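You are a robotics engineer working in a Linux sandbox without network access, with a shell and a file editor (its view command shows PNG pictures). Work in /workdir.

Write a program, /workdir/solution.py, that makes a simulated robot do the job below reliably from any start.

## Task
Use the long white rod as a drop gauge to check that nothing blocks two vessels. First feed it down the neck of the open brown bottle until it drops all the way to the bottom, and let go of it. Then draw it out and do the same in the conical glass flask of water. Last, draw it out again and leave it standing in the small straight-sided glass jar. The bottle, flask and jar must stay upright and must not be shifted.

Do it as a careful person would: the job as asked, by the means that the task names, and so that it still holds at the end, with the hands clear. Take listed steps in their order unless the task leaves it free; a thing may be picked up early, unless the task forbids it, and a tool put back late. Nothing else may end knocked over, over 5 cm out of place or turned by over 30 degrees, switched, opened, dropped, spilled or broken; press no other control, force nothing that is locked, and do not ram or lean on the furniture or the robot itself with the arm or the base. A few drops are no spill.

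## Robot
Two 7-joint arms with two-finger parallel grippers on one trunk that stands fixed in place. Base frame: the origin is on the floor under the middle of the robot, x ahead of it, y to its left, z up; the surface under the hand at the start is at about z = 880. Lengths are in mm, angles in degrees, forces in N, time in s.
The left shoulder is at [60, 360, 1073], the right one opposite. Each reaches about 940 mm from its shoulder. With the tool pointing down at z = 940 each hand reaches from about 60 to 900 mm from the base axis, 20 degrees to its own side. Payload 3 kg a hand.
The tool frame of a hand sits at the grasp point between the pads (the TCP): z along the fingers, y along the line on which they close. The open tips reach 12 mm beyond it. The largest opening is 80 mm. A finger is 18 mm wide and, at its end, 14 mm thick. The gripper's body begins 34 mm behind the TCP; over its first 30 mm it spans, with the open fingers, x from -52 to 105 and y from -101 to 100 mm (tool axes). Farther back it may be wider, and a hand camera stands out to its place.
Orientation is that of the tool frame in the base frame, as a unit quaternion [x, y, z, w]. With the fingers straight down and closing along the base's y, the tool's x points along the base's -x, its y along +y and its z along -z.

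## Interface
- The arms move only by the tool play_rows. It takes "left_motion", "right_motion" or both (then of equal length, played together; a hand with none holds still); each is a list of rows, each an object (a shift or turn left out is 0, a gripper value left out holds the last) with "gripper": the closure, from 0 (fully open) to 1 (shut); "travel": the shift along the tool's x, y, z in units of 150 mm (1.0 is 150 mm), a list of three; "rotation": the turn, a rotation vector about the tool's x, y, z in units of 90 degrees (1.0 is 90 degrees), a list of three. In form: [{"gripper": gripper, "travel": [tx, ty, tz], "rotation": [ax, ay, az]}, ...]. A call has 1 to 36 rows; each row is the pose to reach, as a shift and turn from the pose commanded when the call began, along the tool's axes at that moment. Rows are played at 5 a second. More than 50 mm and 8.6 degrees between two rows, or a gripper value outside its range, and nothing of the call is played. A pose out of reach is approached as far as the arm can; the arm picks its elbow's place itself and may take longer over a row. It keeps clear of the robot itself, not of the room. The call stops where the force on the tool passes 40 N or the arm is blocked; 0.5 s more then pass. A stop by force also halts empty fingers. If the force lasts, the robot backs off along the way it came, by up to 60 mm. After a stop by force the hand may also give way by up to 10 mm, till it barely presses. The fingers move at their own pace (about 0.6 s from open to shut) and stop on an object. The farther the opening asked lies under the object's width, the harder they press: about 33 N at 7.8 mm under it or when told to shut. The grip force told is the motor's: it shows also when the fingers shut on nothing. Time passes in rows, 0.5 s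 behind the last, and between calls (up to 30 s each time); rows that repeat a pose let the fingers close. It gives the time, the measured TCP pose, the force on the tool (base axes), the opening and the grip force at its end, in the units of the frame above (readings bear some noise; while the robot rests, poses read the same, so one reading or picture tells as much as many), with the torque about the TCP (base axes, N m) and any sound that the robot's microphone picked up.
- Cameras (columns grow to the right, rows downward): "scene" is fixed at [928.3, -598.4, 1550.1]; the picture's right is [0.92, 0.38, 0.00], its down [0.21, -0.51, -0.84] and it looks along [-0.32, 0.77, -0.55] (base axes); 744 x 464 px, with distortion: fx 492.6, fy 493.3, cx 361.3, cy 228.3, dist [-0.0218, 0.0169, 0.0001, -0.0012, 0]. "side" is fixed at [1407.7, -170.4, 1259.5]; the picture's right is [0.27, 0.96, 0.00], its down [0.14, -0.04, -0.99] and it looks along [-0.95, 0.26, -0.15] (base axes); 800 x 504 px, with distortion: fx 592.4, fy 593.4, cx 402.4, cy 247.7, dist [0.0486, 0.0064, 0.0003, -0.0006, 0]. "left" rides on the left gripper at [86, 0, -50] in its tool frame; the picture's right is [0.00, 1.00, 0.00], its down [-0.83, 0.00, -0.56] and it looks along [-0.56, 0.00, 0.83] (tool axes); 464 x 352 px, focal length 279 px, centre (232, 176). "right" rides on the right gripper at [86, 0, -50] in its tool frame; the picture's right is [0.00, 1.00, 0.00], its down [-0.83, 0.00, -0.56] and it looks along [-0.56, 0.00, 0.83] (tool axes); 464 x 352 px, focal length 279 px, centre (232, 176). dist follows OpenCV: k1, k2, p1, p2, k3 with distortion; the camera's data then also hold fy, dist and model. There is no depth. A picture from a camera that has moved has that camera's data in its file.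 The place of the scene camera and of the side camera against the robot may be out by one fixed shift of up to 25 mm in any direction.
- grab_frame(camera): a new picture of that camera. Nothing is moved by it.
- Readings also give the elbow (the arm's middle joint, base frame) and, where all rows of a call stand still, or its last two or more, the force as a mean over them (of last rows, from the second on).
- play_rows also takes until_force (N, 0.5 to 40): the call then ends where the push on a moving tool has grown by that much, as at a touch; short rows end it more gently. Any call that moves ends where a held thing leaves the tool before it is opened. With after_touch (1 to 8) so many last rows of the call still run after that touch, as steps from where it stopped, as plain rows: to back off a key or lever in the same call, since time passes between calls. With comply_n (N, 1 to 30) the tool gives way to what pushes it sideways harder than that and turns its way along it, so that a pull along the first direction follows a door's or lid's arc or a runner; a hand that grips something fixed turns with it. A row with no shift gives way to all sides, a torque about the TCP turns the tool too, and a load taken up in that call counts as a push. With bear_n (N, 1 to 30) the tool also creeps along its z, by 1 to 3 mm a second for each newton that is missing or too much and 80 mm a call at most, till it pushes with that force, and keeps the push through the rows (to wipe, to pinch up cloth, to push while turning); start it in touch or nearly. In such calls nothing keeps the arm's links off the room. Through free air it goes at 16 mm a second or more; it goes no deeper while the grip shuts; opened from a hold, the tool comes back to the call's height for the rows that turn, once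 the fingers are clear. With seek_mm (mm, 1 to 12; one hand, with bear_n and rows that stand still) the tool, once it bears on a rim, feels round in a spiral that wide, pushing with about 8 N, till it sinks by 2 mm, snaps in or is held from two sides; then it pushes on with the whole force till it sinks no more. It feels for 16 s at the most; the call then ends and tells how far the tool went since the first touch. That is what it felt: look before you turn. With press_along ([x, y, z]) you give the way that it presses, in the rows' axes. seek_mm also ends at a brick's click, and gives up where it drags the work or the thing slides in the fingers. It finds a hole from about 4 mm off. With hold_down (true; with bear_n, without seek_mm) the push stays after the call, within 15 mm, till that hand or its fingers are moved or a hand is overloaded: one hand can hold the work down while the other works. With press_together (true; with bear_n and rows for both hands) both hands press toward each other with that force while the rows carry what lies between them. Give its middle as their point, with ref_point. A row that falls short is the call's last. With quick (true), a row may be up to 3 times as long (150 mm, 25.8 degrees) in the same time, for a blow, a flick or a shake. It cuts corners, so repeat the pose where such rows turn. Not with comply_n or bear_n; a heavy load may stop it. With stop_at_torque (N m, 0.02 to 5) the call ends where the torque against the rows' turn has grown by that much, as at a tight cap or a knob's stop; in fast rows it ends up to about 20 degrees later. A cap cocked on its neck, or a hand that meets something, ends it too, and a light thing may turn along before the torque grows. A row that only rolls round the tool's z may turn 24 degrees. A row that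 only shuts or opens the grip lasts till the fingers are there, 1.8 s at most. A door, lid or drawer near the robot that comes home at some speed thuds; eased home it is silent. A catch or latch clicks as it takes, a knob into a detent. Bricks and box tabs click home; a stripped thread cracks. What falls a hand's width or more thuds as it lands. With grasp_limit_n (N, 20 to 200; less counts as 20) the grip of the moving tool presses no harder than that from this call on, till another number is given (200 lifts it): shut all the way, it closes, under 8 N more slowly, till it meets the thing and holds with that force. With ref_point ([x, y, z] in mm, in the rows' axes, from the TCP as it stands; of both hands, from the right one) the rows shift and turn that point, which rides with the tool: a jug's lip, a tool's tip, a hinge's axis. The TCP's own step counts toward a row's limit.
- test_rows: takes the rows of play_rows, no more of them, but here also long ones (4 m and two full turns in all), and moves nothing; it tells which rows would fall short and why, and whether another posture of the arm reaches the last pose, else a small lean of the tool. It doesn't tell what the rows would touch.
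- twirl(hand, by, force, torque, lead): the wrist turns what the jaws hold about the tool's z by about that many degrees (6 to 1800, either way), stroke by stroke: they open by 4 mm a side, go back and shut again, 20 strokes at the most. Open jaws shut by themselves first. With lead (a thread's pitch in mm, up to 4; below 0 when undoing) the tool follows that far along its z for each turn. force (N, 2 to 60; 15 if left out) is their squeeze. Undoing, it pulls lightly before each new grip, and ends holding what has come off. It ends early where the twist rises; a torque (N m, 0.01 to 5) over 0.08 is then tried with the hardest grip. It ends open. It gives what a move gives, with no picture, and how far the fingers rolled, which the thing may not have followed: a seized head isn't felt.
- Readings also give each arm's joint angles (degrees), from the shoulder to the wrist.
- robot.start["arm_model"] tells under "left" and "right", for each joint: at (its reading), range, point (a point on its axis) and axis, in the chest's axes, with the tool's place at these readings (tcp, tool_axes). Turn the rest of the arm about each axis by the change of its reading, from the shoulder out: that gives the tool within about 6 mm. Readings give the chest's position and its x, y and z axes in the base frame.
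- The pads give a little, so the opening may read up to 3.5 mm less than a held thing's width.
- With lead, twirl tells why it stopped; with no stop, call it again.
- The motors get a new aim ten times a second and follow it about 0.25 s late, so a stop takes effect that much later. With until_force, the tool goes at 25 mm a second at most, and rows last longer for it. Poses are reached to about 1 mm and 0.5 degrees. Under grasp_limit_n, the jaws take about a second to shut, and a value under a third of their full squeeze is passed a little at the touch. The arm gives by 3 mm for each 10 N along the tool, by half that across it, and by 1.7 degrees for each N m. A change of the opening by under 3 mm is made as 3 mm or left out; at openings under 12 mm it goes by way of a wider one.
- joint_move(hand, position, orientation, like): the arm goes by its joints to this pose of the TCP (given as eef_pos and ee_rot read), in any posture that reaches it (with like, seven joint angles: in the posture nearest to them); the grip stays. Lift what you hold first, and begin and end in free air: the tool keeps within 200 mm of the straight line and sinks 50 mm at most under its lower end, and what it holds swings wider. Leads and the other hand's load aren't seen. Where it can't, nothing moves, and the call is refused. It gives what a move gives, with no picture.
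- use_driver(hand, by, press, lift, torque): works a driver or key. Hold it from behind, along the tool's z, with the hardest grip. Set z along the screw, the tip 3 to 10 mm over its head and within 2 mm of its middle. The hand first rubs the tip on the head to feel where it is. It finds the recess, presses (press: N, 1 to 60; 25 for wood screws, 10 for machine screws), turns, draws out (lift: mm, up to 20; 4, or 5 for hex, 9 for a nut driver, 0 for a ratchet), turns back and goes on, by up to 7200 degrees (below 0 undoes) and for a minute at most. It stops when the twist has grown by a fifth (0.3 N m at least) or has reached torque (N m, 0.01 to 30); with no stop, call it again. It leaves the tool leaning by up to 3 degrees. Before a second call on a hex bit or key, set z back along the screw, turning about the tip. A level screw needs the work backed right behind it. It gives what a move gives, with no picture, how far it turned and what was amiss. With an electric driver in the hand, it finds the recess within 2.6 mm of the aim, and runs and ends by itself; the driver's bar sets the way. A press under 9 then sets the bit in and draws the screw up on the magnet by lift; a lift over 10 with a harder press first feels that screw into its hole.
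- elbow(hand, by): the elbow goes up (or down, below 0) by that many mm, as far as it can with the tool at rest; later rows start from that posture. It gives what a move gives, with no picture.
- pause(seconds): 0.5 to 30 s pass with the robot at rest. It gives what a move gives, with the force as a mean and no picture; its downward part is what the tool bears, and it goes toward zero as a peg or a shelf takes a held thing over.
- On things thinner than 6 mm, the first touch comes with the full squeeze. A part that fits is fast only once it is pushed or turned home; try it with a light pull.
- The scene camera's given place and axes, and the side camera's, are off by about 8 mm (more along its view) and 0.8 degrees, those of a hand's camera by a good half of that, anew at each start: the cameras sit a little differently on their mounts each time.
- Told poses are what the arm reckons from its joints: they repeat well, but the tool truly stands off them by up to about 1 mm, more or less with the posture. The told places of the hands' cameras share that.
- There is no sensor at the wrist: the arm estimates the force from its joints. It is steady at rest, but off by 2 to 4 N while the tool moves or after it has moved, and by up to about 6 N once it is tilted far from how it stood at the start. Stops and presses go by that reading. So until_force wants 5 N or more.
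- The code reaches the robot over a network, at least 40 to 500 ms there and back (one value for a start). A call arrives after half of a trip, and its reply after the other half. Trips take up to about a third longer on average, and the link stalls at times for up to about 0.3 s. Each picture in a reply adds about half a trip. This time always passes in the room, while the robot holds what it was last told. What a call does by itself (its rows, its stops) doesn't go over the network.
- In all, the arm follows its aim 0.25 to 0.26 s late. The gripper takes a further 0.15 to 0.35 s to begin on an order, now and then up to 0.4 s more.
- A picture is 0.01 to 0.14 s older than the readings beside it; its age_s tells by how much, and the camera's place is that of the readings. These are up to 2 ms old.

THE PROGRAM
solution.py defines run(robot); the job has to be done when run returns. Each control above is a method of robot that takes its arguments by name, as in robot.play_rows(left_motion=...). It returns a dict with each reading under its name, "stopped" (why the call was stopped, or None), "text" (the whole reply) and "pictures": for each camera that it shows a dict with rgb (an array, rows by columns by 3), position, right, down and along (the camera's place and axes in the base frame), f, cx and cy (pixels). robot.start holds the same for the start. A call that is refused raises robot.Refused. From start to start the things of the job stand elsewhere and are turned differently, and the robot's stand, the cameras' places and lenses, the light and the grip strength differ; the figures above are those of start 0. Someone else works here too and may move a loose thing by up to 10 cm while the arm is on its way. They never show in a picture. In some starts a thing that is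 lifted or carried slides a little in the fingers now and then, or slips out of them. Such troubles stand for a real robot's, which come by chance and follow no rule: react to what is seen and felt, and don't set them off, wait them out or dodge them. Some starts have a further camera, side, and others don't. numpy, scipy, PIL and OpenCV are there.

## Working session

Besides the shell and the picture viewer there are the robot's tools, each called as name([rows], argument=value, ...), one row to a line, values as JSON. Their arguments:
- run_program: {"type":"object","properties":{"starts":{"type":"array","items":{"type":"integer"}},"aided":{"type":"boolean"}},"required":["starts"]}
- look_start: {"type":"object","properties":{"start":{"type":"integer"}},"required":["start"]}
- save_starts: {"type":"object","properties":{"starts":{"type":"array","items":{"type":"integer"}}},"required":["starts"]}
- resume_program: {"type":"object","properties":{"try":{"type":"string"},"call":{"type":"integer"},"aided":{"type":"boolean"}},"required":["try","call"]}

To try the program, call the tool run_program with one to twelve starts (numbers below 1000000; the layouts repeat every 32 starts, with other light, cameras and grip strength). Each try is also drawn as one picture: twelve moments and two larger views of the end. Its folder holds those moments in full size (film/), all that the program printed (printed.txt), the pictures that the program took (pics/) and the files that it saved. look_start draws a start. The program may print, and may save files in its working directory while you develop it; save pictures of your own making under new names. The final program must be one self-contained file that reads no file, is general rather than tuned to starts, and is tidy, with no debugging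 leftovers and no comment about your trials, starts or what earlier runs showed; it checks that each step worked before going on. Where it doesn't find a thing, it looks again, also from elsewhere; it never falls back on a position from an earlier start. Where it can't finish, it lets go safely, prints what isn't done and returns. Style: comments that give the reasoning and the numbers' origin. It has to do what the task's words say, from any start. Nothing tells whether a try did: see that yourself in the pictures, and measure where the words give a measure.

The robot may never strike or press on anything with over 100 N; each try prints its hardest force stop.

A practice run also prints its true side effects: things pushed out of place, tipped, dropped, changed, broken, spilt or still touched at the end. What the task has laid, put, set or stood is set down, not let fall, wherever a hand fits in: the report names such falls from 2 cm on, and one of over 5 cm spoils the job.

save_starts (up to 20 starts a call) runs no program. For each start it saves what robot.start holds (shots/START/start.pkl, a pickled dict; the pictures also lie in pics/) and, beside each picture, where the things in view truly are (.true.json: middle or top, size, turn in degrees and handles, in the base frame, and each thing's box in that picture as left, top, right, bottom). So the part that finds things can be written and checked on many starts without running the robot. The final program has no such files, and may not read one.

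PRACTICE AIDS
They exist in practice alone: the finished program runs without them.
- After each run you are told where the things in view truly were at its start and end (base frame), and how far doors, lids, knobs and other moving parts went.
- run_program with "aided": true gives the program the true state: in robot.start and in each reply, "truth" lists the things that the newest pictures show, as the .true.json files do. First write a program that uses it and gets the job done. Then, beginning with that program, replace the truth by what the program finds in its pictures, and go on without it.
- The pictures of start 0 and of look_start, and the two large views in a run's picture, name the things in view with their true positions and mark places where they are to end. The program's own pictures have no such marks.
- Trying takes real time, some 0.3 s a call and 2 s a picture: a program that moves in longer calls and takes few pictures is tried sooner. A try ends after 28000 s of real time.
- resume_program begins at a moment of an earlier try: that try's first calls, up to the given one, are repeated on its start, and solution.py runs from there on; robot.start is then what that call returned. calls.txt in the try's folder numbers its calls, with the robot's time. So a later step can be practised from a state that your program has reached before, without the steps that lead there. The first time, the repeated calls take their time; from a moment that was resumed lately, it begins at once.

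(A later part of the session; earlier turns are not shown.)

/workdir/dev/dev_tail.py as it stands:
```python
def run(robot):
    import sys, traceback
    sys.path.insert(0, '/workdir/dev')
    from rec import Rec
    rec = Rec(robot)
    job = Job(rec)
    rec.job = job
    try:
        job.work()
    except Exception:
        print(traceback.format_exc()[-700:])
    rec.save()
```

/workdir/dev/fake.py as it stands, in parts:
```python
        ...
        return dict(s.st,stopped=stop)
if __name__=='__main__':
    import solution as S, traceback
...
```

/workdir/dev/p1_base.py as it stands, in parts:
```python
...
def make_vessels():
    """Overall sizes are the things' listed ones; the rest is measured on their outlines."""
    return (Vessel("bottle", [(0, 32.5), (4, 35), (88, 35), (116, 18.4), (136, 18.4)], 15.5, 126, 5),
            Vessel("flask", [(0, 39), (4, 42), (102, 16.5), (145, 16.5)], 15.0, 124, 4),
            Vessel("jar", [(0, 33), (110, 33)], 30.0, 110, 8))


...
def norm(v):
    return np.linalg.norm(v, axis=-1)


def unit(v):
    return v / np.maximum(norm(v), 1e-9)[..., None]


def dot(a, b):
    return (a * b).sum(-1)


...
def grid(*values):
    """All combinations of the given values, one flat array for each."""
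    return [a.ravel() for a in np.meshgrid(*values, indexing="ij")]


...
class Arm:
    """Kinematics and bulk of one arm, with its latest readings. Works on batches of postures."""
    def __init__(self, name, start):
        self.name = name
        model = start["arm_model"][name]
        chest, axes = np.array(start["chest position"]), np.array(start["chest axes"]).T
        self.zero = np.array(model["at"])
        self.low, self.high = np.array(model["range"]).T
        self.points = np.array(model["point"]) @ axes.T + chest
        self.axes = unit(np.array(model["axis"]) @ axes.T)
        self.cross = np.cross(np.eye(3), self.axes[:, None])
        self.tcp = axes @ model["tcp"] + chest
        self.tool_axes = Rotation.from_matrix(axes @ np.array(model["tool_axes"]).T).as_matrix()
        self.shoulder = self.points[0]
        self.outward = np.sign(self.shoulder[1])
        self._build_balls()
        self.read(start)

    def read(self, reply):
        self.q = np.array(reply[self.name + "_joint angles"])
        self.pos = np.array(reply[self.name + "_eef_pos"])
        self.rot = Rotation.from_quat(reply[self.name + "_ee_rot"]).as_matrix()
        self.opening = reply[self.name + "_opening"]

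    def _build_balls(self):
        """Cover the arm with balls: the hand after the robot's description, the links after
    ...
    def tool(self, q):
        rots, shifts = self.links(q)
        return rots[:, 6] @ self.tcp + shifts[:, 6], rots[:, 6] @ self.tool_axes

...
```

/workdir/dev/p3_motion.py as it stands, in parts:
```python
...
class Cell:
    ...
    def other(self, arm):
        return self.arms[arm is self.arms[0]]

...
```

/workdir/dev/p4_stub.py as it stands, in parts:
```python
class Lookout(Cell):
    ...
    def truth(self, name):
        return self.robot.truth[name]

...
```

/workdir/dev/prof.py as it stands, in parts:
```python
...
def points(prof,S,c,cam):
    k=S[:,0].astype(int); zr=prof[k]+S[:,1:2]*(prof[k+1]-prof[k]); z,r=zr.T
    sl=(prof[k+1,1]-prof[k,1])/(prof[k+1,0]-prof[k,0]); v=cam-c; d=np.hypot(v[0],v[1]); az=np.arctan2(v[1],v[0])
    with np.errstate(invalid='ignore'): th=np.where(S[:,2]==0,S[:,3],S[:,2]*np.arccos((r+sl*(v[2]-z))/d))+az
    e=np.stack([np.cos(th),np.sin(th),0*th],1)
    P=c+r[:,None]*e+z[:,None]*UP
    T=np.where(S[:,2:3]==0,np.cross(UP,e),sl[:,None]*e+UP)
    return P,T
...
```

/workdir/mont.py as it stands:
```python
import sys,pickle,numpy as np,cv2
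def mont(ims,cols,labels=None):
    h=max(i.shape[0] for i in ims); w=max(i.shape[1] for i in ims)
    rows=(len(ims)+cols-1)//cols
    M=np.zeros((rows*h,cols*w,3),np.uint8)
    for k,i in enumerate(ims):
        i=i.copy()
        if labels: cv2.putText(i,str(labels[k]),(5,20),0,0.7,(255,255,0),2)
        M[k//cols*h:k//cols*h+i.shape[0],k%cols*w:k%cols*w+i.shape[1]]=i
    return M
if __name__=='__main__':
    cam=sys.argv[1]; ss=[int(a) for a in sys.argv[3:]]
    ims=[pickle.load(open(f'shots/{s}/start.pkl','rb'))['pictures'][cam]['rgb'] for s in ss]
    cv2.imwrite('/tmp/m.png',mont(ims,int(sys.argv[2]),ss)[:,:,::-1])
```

View /tmp/m.png

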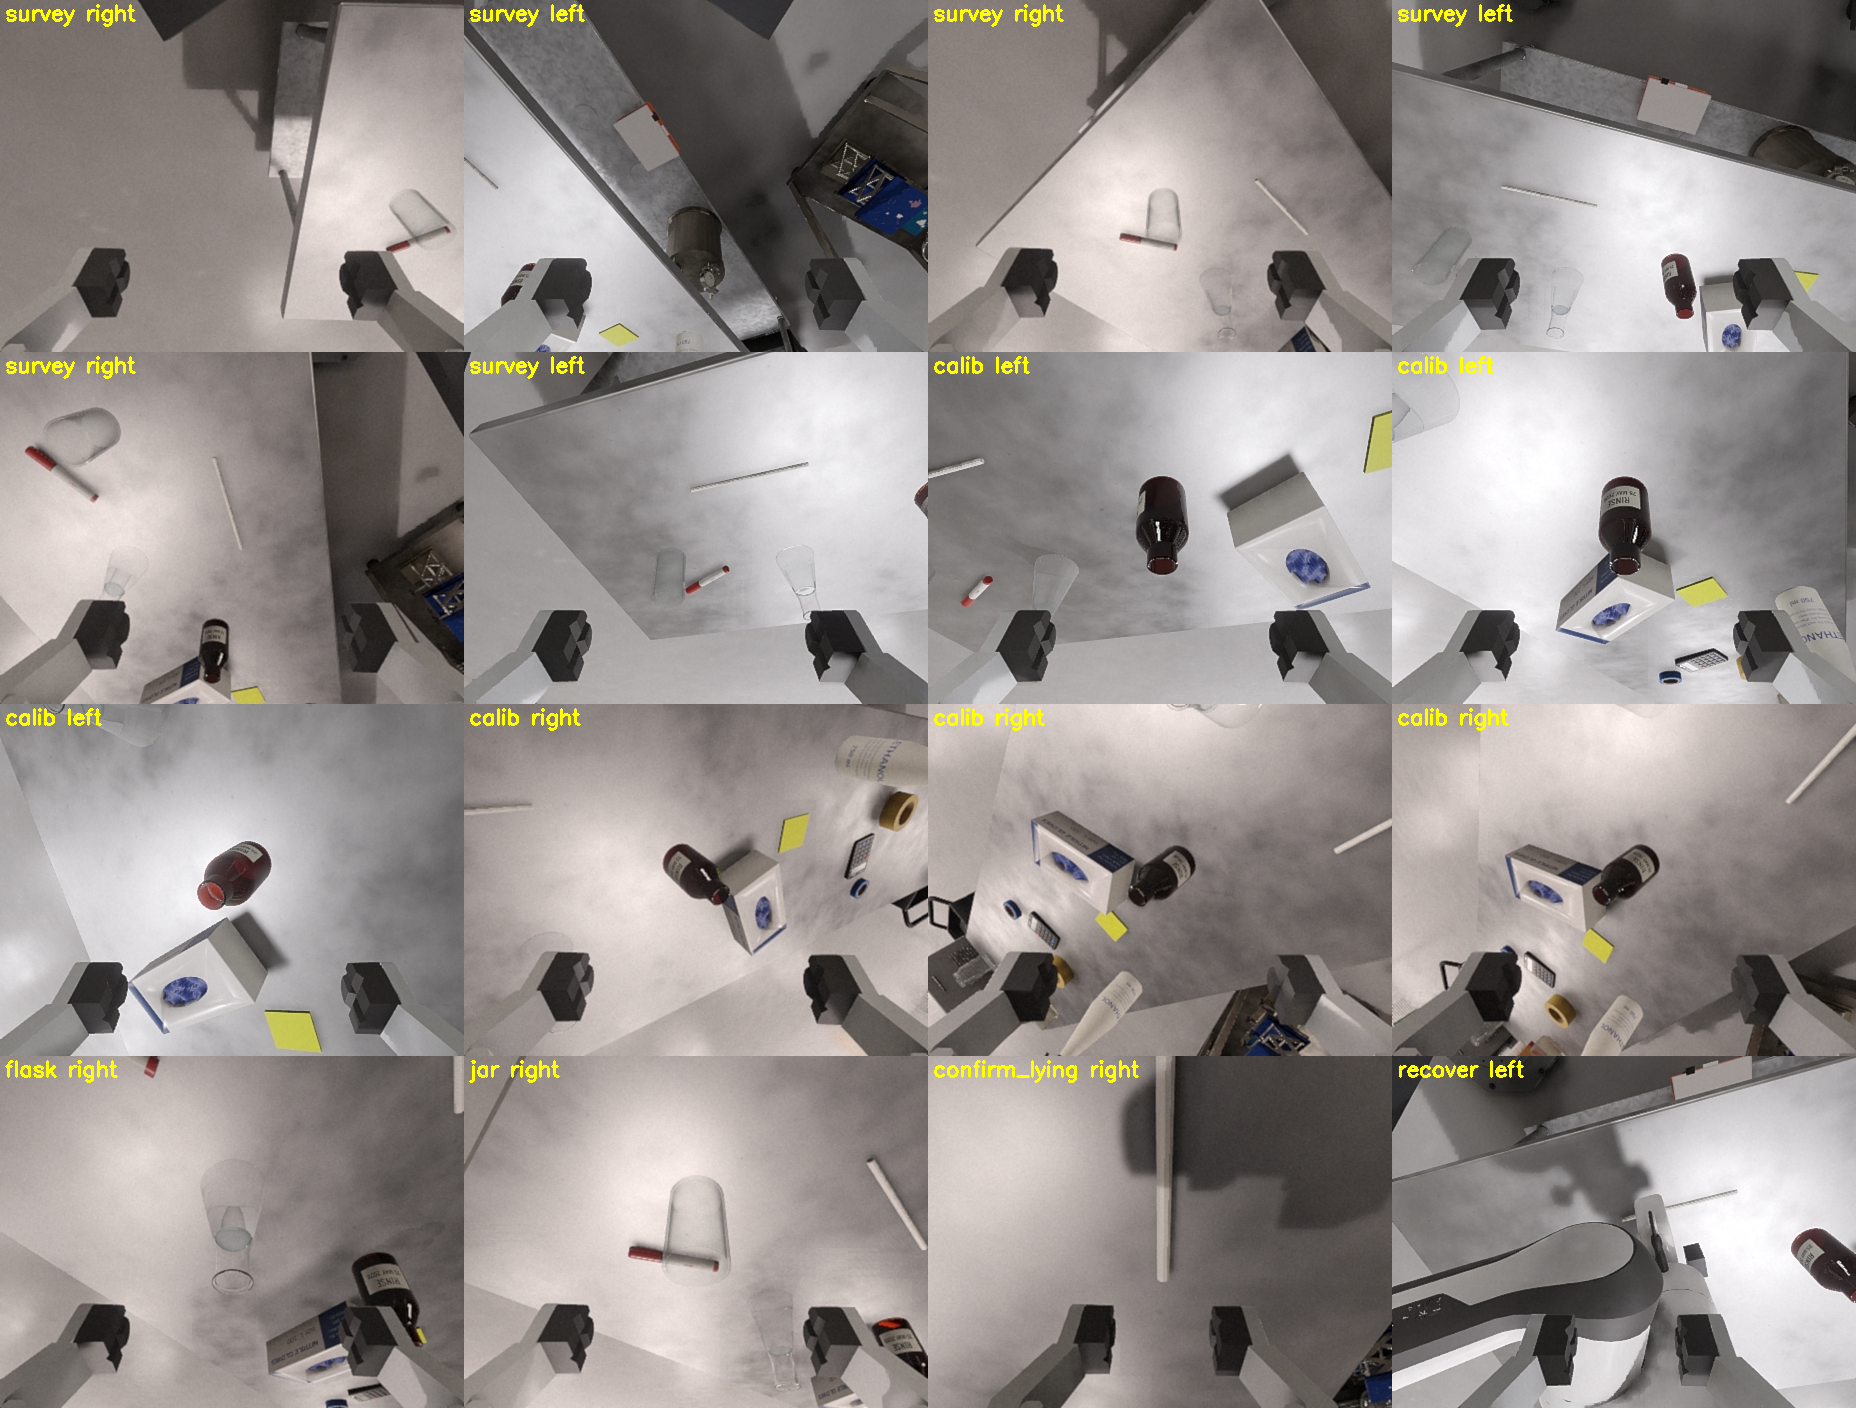

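View /tmp/m2.png

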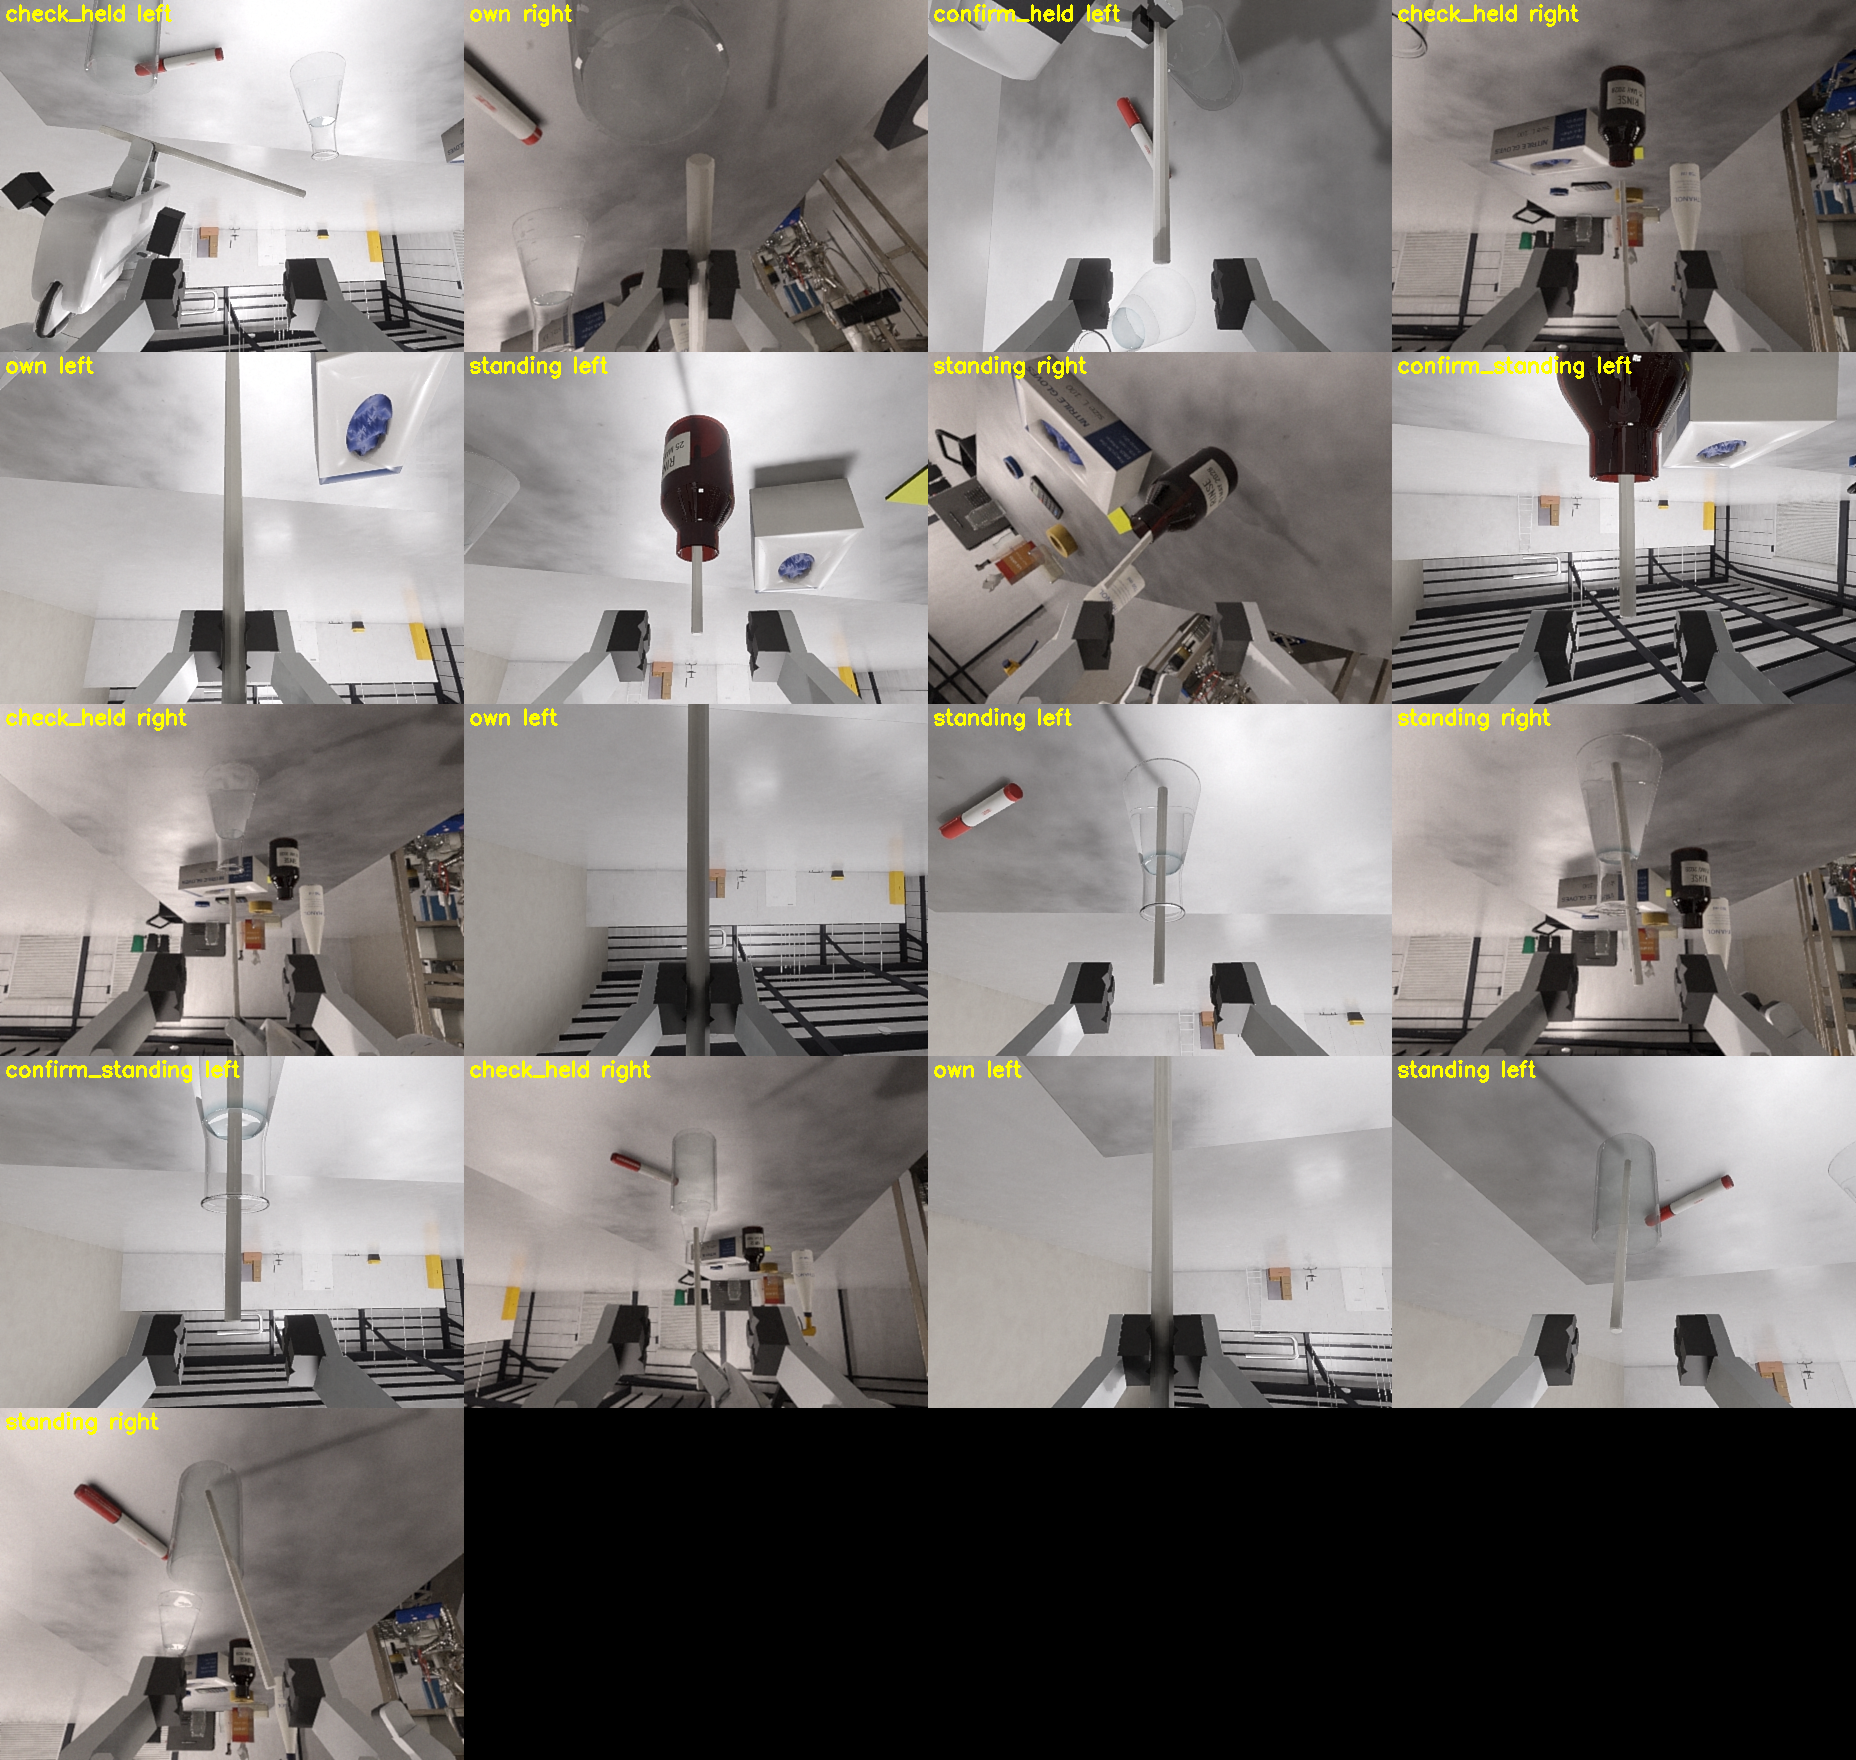

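```bash
cd /workdir && cat > dev/p2_sight.py <<'E'


# -------------------------------------------------------------------------------- sight

class Shot:
    """One picture of a hand camera, and the geometry that goes with it."""

    def __init__(self, arm, picture, balls):
        self.arm = arm
        self.told_eye = np.array(picture["position"])
        self.told_axes = np.stack([picture[k] for k in ("right", "down", "along")], 1)
        # Array indices count from a pixel's middle, the camera's data from its corner.
        self.focal, self.centre = picture["f"], np.array([picture["cx"], picture["cy"]]) - 0.5
        self.grey = picture["rgb"].mean(2).astype(np.float32)
        self.fields = {}
        # Depth beyond which the arms hide the view.
        self.view_depth = np.full(self.grey.shape, 1e4, np.float32)
        centres, radii = balls
        pixels, depths = self.project(centres)
        for i in np.argsort(-depths):
            if depths[i] > radii[i] + 10:
                size = self.focal * radii[i] * norm(centres[i] - self.eye) / depths[i] ** 2
                cv2.circle(self.view_depth, pixels[i].astype(int).tolist(), int(size), float(depths[i]), -1)

    @property
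    def eye(self):
        return self.told_eye + self.told_axes @ self.arm.camera_error[:3]

    def project(self, points):
        """Pixels and depths of points."""
        axes = self.told_axes @ Rotation.from_rotvec(self.arm.camera_error[3:], degrees=True).as_matrix()
        local = (points - self.eye) @ axes
        return self.centre + self.focal * local[..., :2] / np.maximum(local[..., 2:], 1), local[..., 2]

    @staticmethod
    def sample(image, pixels):
        """Values of an image at pixels of any batch shape; 0 outside it."""
        flat = pixels.reshape(-1, 2).astype(np.float32)
        # OpenCV wants its maps no longer than 32767 a side.
        rows = np.resize(flat, (-(-len(flat) // 1024), 1024, 2))
        values = cv2.remap(image, rows, None, cv2.INTER_LINEAR)
        return values.reshape(-1, *image.shape[2:])[:len(flat)].reshape(pixels.shape[:-1] + image.shape[2:])

    def sees(self, pixels, depths):
        return (depths > 20) & (depths < self.sample(self.view_depth, pixels))

    def shows(self, points):
        return self.sees(*self.project(points))

    def edge_field(self, blur):
        """Direction of the local edge as cosine and sine of its doubled angle, so that light
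        and dark lines and steps all count alike. Its length goes from 0 in the picture's own
        grain to 1, which lets faint glass weigh as much as bold clutter."""
        if blur not in self.fields:
            smooth = cv2.GaussianBlur(self.grey, (0, 0), 0.7)
            gx, gy = (cv2.Scharr(smooth, cv2.CV_32F, *d, scale=1 / 32) for d in ((1, 0), (0, 1)))
            energy = gx ** 2 + gy ** 2
            grain = NOISE_K * np.median(energy[self.grey < 250]) + NOISE_0
            field = np.dstack([gy ** 2 - gx ** 2, -2 * gx * gy]) / (energy + grain)[..., None]
            self.fields[blur] = cv2.GaussianBlur(field, (0, 0), blur)
        return self.fields[blur]

    def edges(self, points, tangents, blur):
        """How well the picture has an edge at each point and along its tangent, from -1 to 1,
        and whether the point is in view."""
        pixels, depths = self.project(points)
        x, y = np.moveaxis(unit(self.project(points + tangents)[0] - pixels), -1, 0)
        field = self.sample(self.edge_field(blur), pixels)
        seen = self.sees(pixels, depths)
        return seen * (field[..., 0] * (x * x - y * y) + field[..., 1] * 2 * x * y), seen

NOISE_K, NOISE_0 = 4, 0.05
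E
cat > dev/lib.py <<'E'
import sys,pickle,glob,os,time,types,numpy as np,cv2
sys.path[:0]=['/workdir','/workdir/dev']
from mont import mont
S=types.ModuleType('S')
def build(parts=('p1_base','p2_sight')):
    for p in parts: exec(compile(open(f'/workdir/dev/{p}.py').read(),p,'exec'),S.__dict__)
build()
NAMES=("lab bottle","conical flask","rod jar")
def true_rod(t):
    t=t["white stirring rod"]; a,b=np.radians(t["yaw"]-90),np.radians(t["tilt"])
    d=np.array([np.cos(a)*np.sin(b),np.sin(a)*np.sin(b),np.cos(b)])
    return np.array(t["centre"])+np.outer((100,-100),d)
def load(d,cal=True):
    D=pickle.load(open(d+'/log.pkl','rb')); st=D['start']
    arms={h:S.Arm(h,st) for h in('left','right')}
    for a in arms.values(): a.camera_error=np.zeros(6)
    if cal and os.path.exists(d+'/ref.pkl'):
        for h,m in pickle.load(open(d+'/ref.pkl','rb')).items(): arms[h].camera_error=m
    def balls():
        b=[a.balls(a.q[None],a.opening) for a in arms.values()]
        return np.vstack([x[0][0] for x in b]),np.concatenate([x[1] for x in b])
    T0=dict(D['log'][min(20,len(D['log'])-1)]['truth']); T0.update({t['name']:t for t in st.get('truth',[])})
    shots=[]
    def add(h,pic,tag,truth,state,n):
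        s=S.Shot(arms[h],pic,balls()); s.tag=tag; s.truth=truth; s.state=state; s.rgb=pic['rgb']; s.n=n; s.run=os.path.basename(d)
        s.feet=[np.array(truth.get(k,T0.get(k))['centre'][:2]+[880.]) for k in NAMES] if truth else None; shots.append(s)
    for h in arms: add(h,st['pictures'][h],'start',T0,None,0)
    for n,e in enumerate(D['log']):
        if e['name']=='grab_frame':
            for h,(p,r,q,o) in e['state']['arms'].items(): arms[h].pos,arms[h].rot,arms[h].q,arms[h].opening=p,r,q,o
            h=e['kw']['camera']; add(h,e['rep']['pictures'][h],e['tag'],{**T0,**e['truth']},e['state'],n+1)
    return arms,shots
def runs(p='007'): return sorted(glob.glob(f'/workdir/runs/{p}_*'),key=lambda d:(d.split('_')[0],int(d.split('start')[1])))
def save(ims,cols,labels=None,f='/tmp/m.png'): cv2.imwrite(f,mont(ims,cols,labels)[:,:,::-1])
E
python3 - <<'E'
import sys; sys.path.insert(0,'/workdir/dev')
from lib import *
p=open('/workdir/dev/p1_base.py').read()
if 'camera_error' not in p:
    p=p.replace("        self._build_balls()\n        self.read(start)\n","        self._build_balls()\n        self.read(start)\n        self.camera_error = np.zeros(6)  # shift and turn of the camera from its told place, in its axes\n")
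    open('/workdir/dev/p1_base.py','w').write(p)
arms,shots=load('/workdir/runs/007_start3')
ims=[]
for s in [shots[i] for i in (4,6,14,17,20,22,23,28)]:
    im=s.rgb.copy(); im[s.view_depth<1e4,0]=255; ims.append(im)
    F=s.edge_field(1.0); m=np.hypot(F[...,0],F[...,1]); a=(np.arctan2(F[...,1],F[...,0])%(2*np.pi))*90/np.pi
    ims.append(cv2.cvtColor(np.dstack([a,a*0+200,m*255]).astype(np.uint8),cv2.COLOR_HSV2RGB))
save(ims,4)
E
```

```text
(no output)
```

View /tmp/m.png

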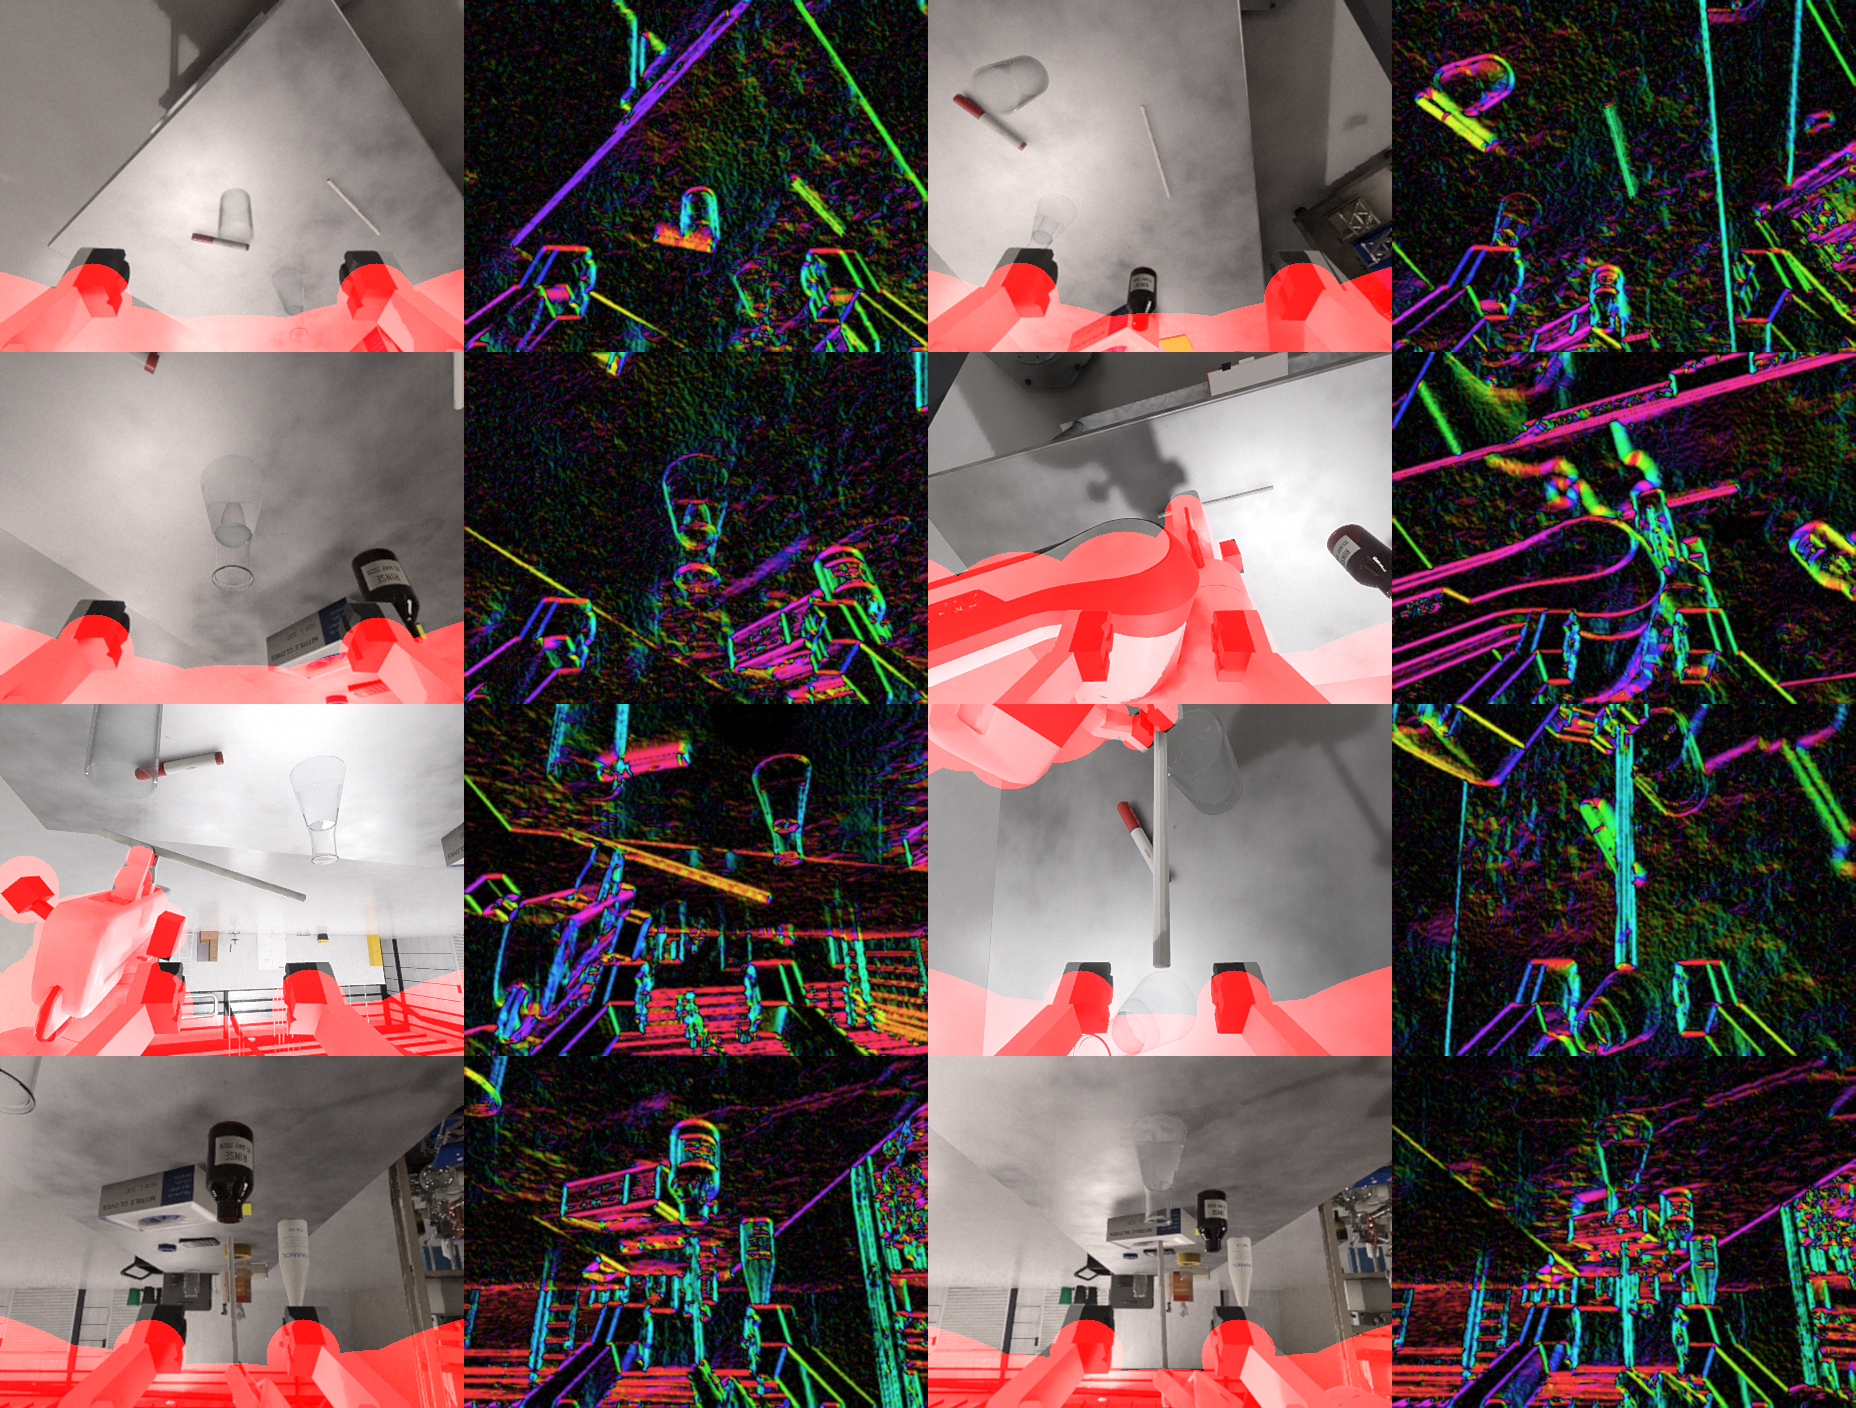

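```bash
cd /workdir && python3 - <<'E'
p=open('dev/p2_sight.py').read()
p=p.replace('''        # Depth beyond which the arms hide the view.
        self.view_depth = np.full(self.grey.shape, 1e4, np.float32)
        centres, radii = balls
''','''        # Depth beyond which the other arm or the hand's own fingers hide the view.
        self.view_depth = np.full(self.grey.shape, 1e4, np.float32)
        (centres,), radii = other.balls(other.q[None], other.opening)
''').replace("def __init__(self, arm, picture, balls):","def __init__(self, arm, picture, other):")
p=p.replace('''float(depths[i]), -1)
''','''float(depths[i]), -1)
        for side in (-1, 1):
            corners = np.array([(x, side * (arm.opening / 2 + y), z) for x in (-12, 12)
                                for y, z in ((-4, 16), (16, 16), (-4, -14), (10, -36), (42, -36))])
            pixels = self.project(arm.pos + corners @ arm.rot.T)[0].astype(np.int32)
            cv2.fillConvexPoly(self.view_depth, cv2.convexHull(pixels), 0)
''')
open('dev/p2_sight.py','w').write(p)
p=open('dev/lib.py').read()
p=p.replace("S.Shot(arms[h],pic,balls())","S.Shot(arms[h],pic,arms['left' if h=='right' else 'right']); s.tool=(arms[h].pos,arms[h].rot,arms[h].opening)")
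open('dev/lib.py','w').write(p)
E
cat > dev/cal.py <<'E'
from lib import *
from scipy.optimize import least_squares
Z=S.Z; unit=S.unit; norm=S.norm; dot=S.dot
def marks(profile,rings,step):
    out=[]
    for (z0,r0),(z1,r1) in zip(profile[:-1],profile[1:]):
        n=int((z1-z0)//step)
        out+=[(z0+f*(z1-z0),r0+f*(r1-r0),(r1-r0)/(z1-z0),s,0) for f in (np.arange(n)+.5)/max(n,1) for s in(-1,1)]
    for z,r,a0,a1 in rings:
        n=int(np.radians(a1-a0)*r/step)
        out+=[(z,r,0,0,np.radians(a0+f*(a1-a0))) for f in (np.arange(n)+.5)/n]
    return np.array(out)
def outline(M,feet,eye):
    z,r,slope,side,angle=M.T
    v=(eye-feet)[...,None,:]
    graze=np.clip((r+slope*(v[...,2]-z))/norm(v[...,:2]),-1,1)
    th=np.arctan2(v[...,1],v[...,0])+angle+side*np.arccos(graze)
    out=np.stack([np.cos(th),np.sin(th),0*th],-1)
    P=feet[...,None,:]+r[:,None]*out+z[:,None]*Z
    T=np.where(side[:,None]==0,out[...,[1,0,2]]*(-1,1,0),slope[:,None]*out+Z)
    return P,T
def silhouette(prof,M,foot,eye):
    P,T=outline(M,foot,eye)
    zs=np.linspace(0,prof[-1,0],137)
    Q=eye+((foot[2]+zs-eye[2])/(P[:,2:]-eye[2]))[...,None]*(P-eye)[:,None]
    return M[(np.interp(zs,*prof.T)-norm((Q-foot)[...,:2])).max(1)<0.12]
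def dark_score(shots,feet):
    tot=np.zeros(len(feet)); cnt=np.zeros(len(feet))
    for s in shots:
        k=np.flatnonzero(s.shows(feet+70*Z))
        light=np.log(cv2.GaussianBlur(s.grey,(0,0),1.5)+10)
        side=unit(np.cross(Z,feet[k]-s.eye))[:,None]
        z=np.array([20,50,80,125.]*2)[:,None]; sg=np.repeat([-1,1],4)[:,None]; r=np.array([35,35,35,18.]*2)[:,None]
        pin,d=s.project(feet[k,None]+z*Z+sg*(r-12)*side); pout,d=s.project(feet[k,None]+z*Z+sg*(r+12)*side)
        ok=s.sees(pout,d)&s.sees(pin,d)
        c=np.tanh(s.sample(light,pout)-s.sample(light,pin))
        tot[k]+=(c*ok).mean(1); cnt[k]+=ok.mean(1)
    return tot/(cnt+1)
def calibrate(arms,shots,foot,prof,fixed=None,ranges=(10,6,3,2),verbose=False):
    M0=marks(prof,[(z,r,-180,180) for z,r in prof],4)
    x=np.zeros(16); sg=np.r_[[3,3,6,.35,.35,.35]*2,20,20,.5,.5]
    if fixed is not None: sg[12:14]=fixed
    def put(x):
        for a,m in zip(arms.values(),x[:12].reshape(2,6)): a.camera_error=m
        return foot+[x[12],x[13],0]
    for rg in ranges:
        f=put(x); obs=[]
        for s in shots:
            if not s.shows(f+70*Z): continue
            M=silhouette(prof,M0,f,s.eye); P,T=outline(M,f,s.eye); uv,d=s.project(P)
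            t=unit(s.project(P+T)[0]-uv); n=t[:,::-1]*(-1,1)
            n*=np.sign(dot(n,uv-s.project(f+M[:,:1]*Z)[0]))[:,None]
            offs=np.arange(-rg,rg+.01,.1); line=uv[:,None]+offs[:,None]*n[:,None]
            sm=cv2.GaussianBlur(s.grey,(0,0),.7)
            G=s.sample(sm,line+.7*n[:,None])-s.sample(sm,line-.7*n[:,None])
            # centroid of the peak
            W=np.maximum(0,G-.7*G.max(1,keepdims=True))*(np.abs(offs-offs[G.argmax(1)][:,None])<1.5)
            ok=(G.max(1)>12)&s.sees(line[:,0],d)&s.sees(line[:,-1],d)&(np.abs(offs[G.argmax(1)])<rg-.2)
            if ok.sum()>15: obs.append((s,M[ok],uv[ok]+n[ok]*((W[ok]@offs)/W[ok].sum(1))[:,None],n[ok]))
        def res(x):
            f=put(x); r=[]
            for s,M,uv,n in obs:
                e=dot(s.project(outline(M,f,s.eye)[0])[0]-uv,n)-x[14+(s.arm.name=='right')]
                r.append(np.tanh(e/(rg/4))*(rg/4)*np.sqrt(WT/len(e)))
            return np.concatenate(r+[x/sg])
        sol=least_squares(res,x,x_scale=sg,max_nfev=12); x=sol.x
    f=put(x)
    e=[dot(s.project(outline(M,f,s.eye)[0])[0]-uv,n)-x[14+(s.arm.name=='right')] for s,M,uv,n in obs]
    return f,x,[round(float(np.median(np.abs(a))),2) for a in e]
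WT=100
if __name__=='__main__':
  prof=S.make_vessels()[0].profile
  gx,gy=S.grid(np.arange(100,1200,8.),np.arange(-1000,1000,8.)); feet=np.c_[gx,gy,gx*0+880]
  for d in runs():
    arms,shots=load(d,False); t=time.time()
    sv=[s for s in shots if s.tag in('start','survey')]
    sc=dark_score(sv,feet); b=sc.argmax(); tr=shots[0].feet[0]
    second=sc[norm(feet-feet[b])>80].max()
    print(d[-7:],'score %.2f 2nd %.2f'%(sc[b],second),(feet[b]-tr)[:2],end=' ')
    f,x,e=calibrate(arms,[s for s in shots if s.tag in('start','survey','calib')],feet[b],prof)
    print((f-tr)[:2].round(1),'t %.1f'%(time.time()-t),len(e),max(e))
    print('    ',x[:6].round(2),x[6:12].round(2),x[14:].round(2))
    pickle.dump(dict(left=x[:6],right=x[6:12]),open(d+'/cal.pkl','wb'))
    allv=[s for s in shots if norm(s.feet[0]-tr)<1.5]
    f,x,e=calibrate(arms,allv,tr,prof,fixed=.4)
    print('    ',x[:6].round(2),x[6:12].round(2),x[14:].round(2),len(e),max(e))
    pickle.dump(dict(left=x[:6],right=x[6:12]),open(d+'/ref.pkl','wb'))
E
export OMP_NUM_THREADS=1 OPENBLAS_NUM_THREADS=1; cd dev && python3 cal.py
```

```text
_start0 score 0.55 2nd 0.26 [-6.  2.] [ 0.3 -0.5] t 0.8 9 0.37
     [-1.    0.65 -8.17 -0.14 -0.07 -0.5 ] [-2.36 -0.78 -1.93  0.03  0.19  0.06] [0.37 0.32]
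     [-0.63 -0.1  -8.55 -0.22 -0.15 -0.56] [-2.74 -2.14  0.17 -0.08  0.33  0.32] [0.37 0.42] 15 0.93
_start1 score 0.58 2nd 0.29 [-12.   5.] [-0.5  0. ] t 0.9 9 0.4
     [ 0.1  -2.08 -1.34  0.04 -0.01  0.43] [-0.47  3.43 10.    0.32 -0.34 -0.01] [0.37 0.76]
     [ 0.21 -2.32 -1.64 -0.   -0.01  0.43] [ 0.49  6.32  8.98  0.69 -0.48 -0.11] [0.34 0.86] 18 0.56
_start2 score 0.66 2nd 0.29 [-1. -2.] [-1.5 -0.4] t 1.0 11 0.44
     [ 0.25  3.6   4.79 -0.1  -0.11 -0.43] [ 3.75  0.39  1.92  0.03  0.11 -0.12] [0.51 0.85]
     [ 0.65  3.27  4.34 -0.14 -0.11 -0.41] [ 2.99 -1.55  3.11 -0.16  0.23 -0.05] [0.43 0.93] 24 0.52
_start3 score 0.57 2nd 0.26 [-2.  2.] [-0.2 -1. ] t 0.7 10 0.31
     [-1.52  1.36 -0.35 -0.36 -0.34  0.22] [-1.04  3.97 -1.84 -0.14 -0.18 -0.57] [0.48 0.59]
     [-1.41  1.08  0.11 -0.41 -0.32  0.25] [-0.71  4.31 -3.22 -0.08 -0.25 -0.57] [0.49 0.6 ] 18 0.38
_start5 score 0.65 2nd 0.26 [-8. -6.] [-0.5  0.1] t 0.8 11 0.44
     [-0.54 -1.33  2.33 -0.04  0.27 -0.16] [ 2.15 -0.6   4.04 -0.22 -0.05 -0.  ] [0.62 0.42]
     [-0.57 -0.95  2.51 -0.01  0.26 -0.17] [ 1.48 -0.57  3.93 -0.22  0.03  0.03] [0.61 0.49] 21 0.41
_start6 score 0.73 2nd 0.27 [-6. -2.] [0.6 0.4] t 1.0 12 0.73
     [ 2.22 -0.71  7.85  0.02  0.07 -0.42] [-2.7   0.35 -5.01  0.28  0.09  0.22] [0.45 0.44]
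     [ 2.22 -1.55  7.31 -0.02  0.07 -0.46] [-2.15  1.84 -5.96  0.45  0.08  0.27] [0.46 0.43] 26 0.93
_start8 score 0.67 2nd 0.29 [4. 0.] [-0.4 -0.5] t 0.9 12 0.66
     [-2.12  3.87 -8.21 -0.01  0.01 -0.23] [ 0.78  2.98  2.09  0.3  -0.29 -0.61] [0.49 0.62]
     [-2.08  3.45 -8.46 -0.08  0.05 -0.23] [ 2.24  0.61  1.75  0.11 -0.37 -0.48] [0.45 0.63] 19 0.91
_start9 score 0.66 2nd 0.25 [12.  3.] [0.4 0.2] t 0.9 12 0.35
     [-4.78 -0.34 -2.4   0.28 -0.28  0.1 ] [-1.74 -0.45  9.08 -0.47  0.08 -0.52] [0.39 0.61]
     [-5.18 -0.94 -2.52  0.23 -0.25  0.11] [-2.05 -0.37  8.79 -0.43  0.08 -0.51] [0.41 0.61] 25 0.39
start12 score 0.67 2nd 0.30 [-9. -6.] [ 1.1 -0.8] t 0.8 11 0.24
     [ 2.36  1.82  0.97 -0.24  0.19  0.04] [ 1.69 -1.5  -1.53 -0.03  0.18  0.21] [0.4 0.7]
     [ 2.62  1.74  0.96 -0.24  0.17  0.05] [ 2.74 -1.02 -4.23  0.03  0.07  0.11] [0.4  0.65] 17 0.8
start15 score 0.69 2nd 0.30 [-6.  6.] [ 0.4 -1.1] t 0.9 11 0.45
     [-2.02 -1.14 10.24  0.36 -0.28  0.33] [-1.9  -5.85 -2.12 -0.26 -0.23  0.73] [0.64 0.56]
     [-1.82 -1.8   9.69  0.28 -0.27  0.38] [-2.69 -6.82 -2.62 -0.36 -0.14  0.68] [0.62 0.58] 22 1.2
start18 score 0.27 2nd 0.26 [ -458. -1257.] [ -462.7 -1249.4] t 0.2 1 0.55
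     [0. 0. 0. 0. 0. 0.] [-0.05  0.52 -2.05 -0.07 -0.01 -0.01] [0.  0.3]
     [ 0.67 -1.4  -3.45  0.57 -0.44  0.23] [ 1.15  0.48 15.43  0.06  0.34 -0.15] [0.4  0.92] 13 0.63
start24 score 0.71 2nd 0.27 [-2. -1.] [-2.4 -0.4] t 1.0 12 0.78
     [-1.69 -2.09  2.65  0.2   0.32 -0.44] [  2.69  -1.87 -11.2   -0.35  -0.05   0.31] [0.48 0.53]
     [-2.15  0.6   1.92  0.36  0.41 -0.55] [  1.36  -1.22 -11.24  -0.37  -0.     0.33] [0.46 0.46] 23 1.04
```

```bash
cd /workdir/dev && cat > /tmp/a.py <<'E'
from lib import *
ims=[]
for d in (runs()[2],runs()[4],runs()[7]):
    arms,shots=load(d)
    for h in ('left','right'):
        ss=[s for s in shots if s.arm.name==h and s.tool[2]>79 and s.tag!='start']
        med=np.median([s.rgb for s in ss],0).astype(np.uint8)
        s=ss[0]; p,r,o=s.tool
        for sg,(u0,u1) in ((-1,(40,160)),(1,(304,424))):
            im=cv2.resize(((med[235:345,u0:u1]/255.)**.6*255).astype(np.uint8),None,fx=4,fy=4,interpolation=cv2.INTER_CUBIC)
            P=np.array([(x,sg*(o/2+y),z) for x in(-9,9) for y in(0,10) for z in(-6,12)])
            uv=(s.project(p+P@r.T)[0]-(u0,235)+.5)*4-.5
            for a in uv: cv2.circle(im,a.round().astype(int).tolist(),2,(255,0,0),-1)
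            ims.append(im)
save(ims,4)
E
PYTHONPATH=. python3 /tmp/a.py
```

```text
Traceback (most recent call last):
  File "/tmp/a.py", line 1, in <module>
    from lib import *
  File "/workdir/dev/lib.py", line 1, in <module>
    import sys,pickle,glob,os,time,types,numpy as np,cv2
ModuleNotFoundError: No module named 'cv2'
```

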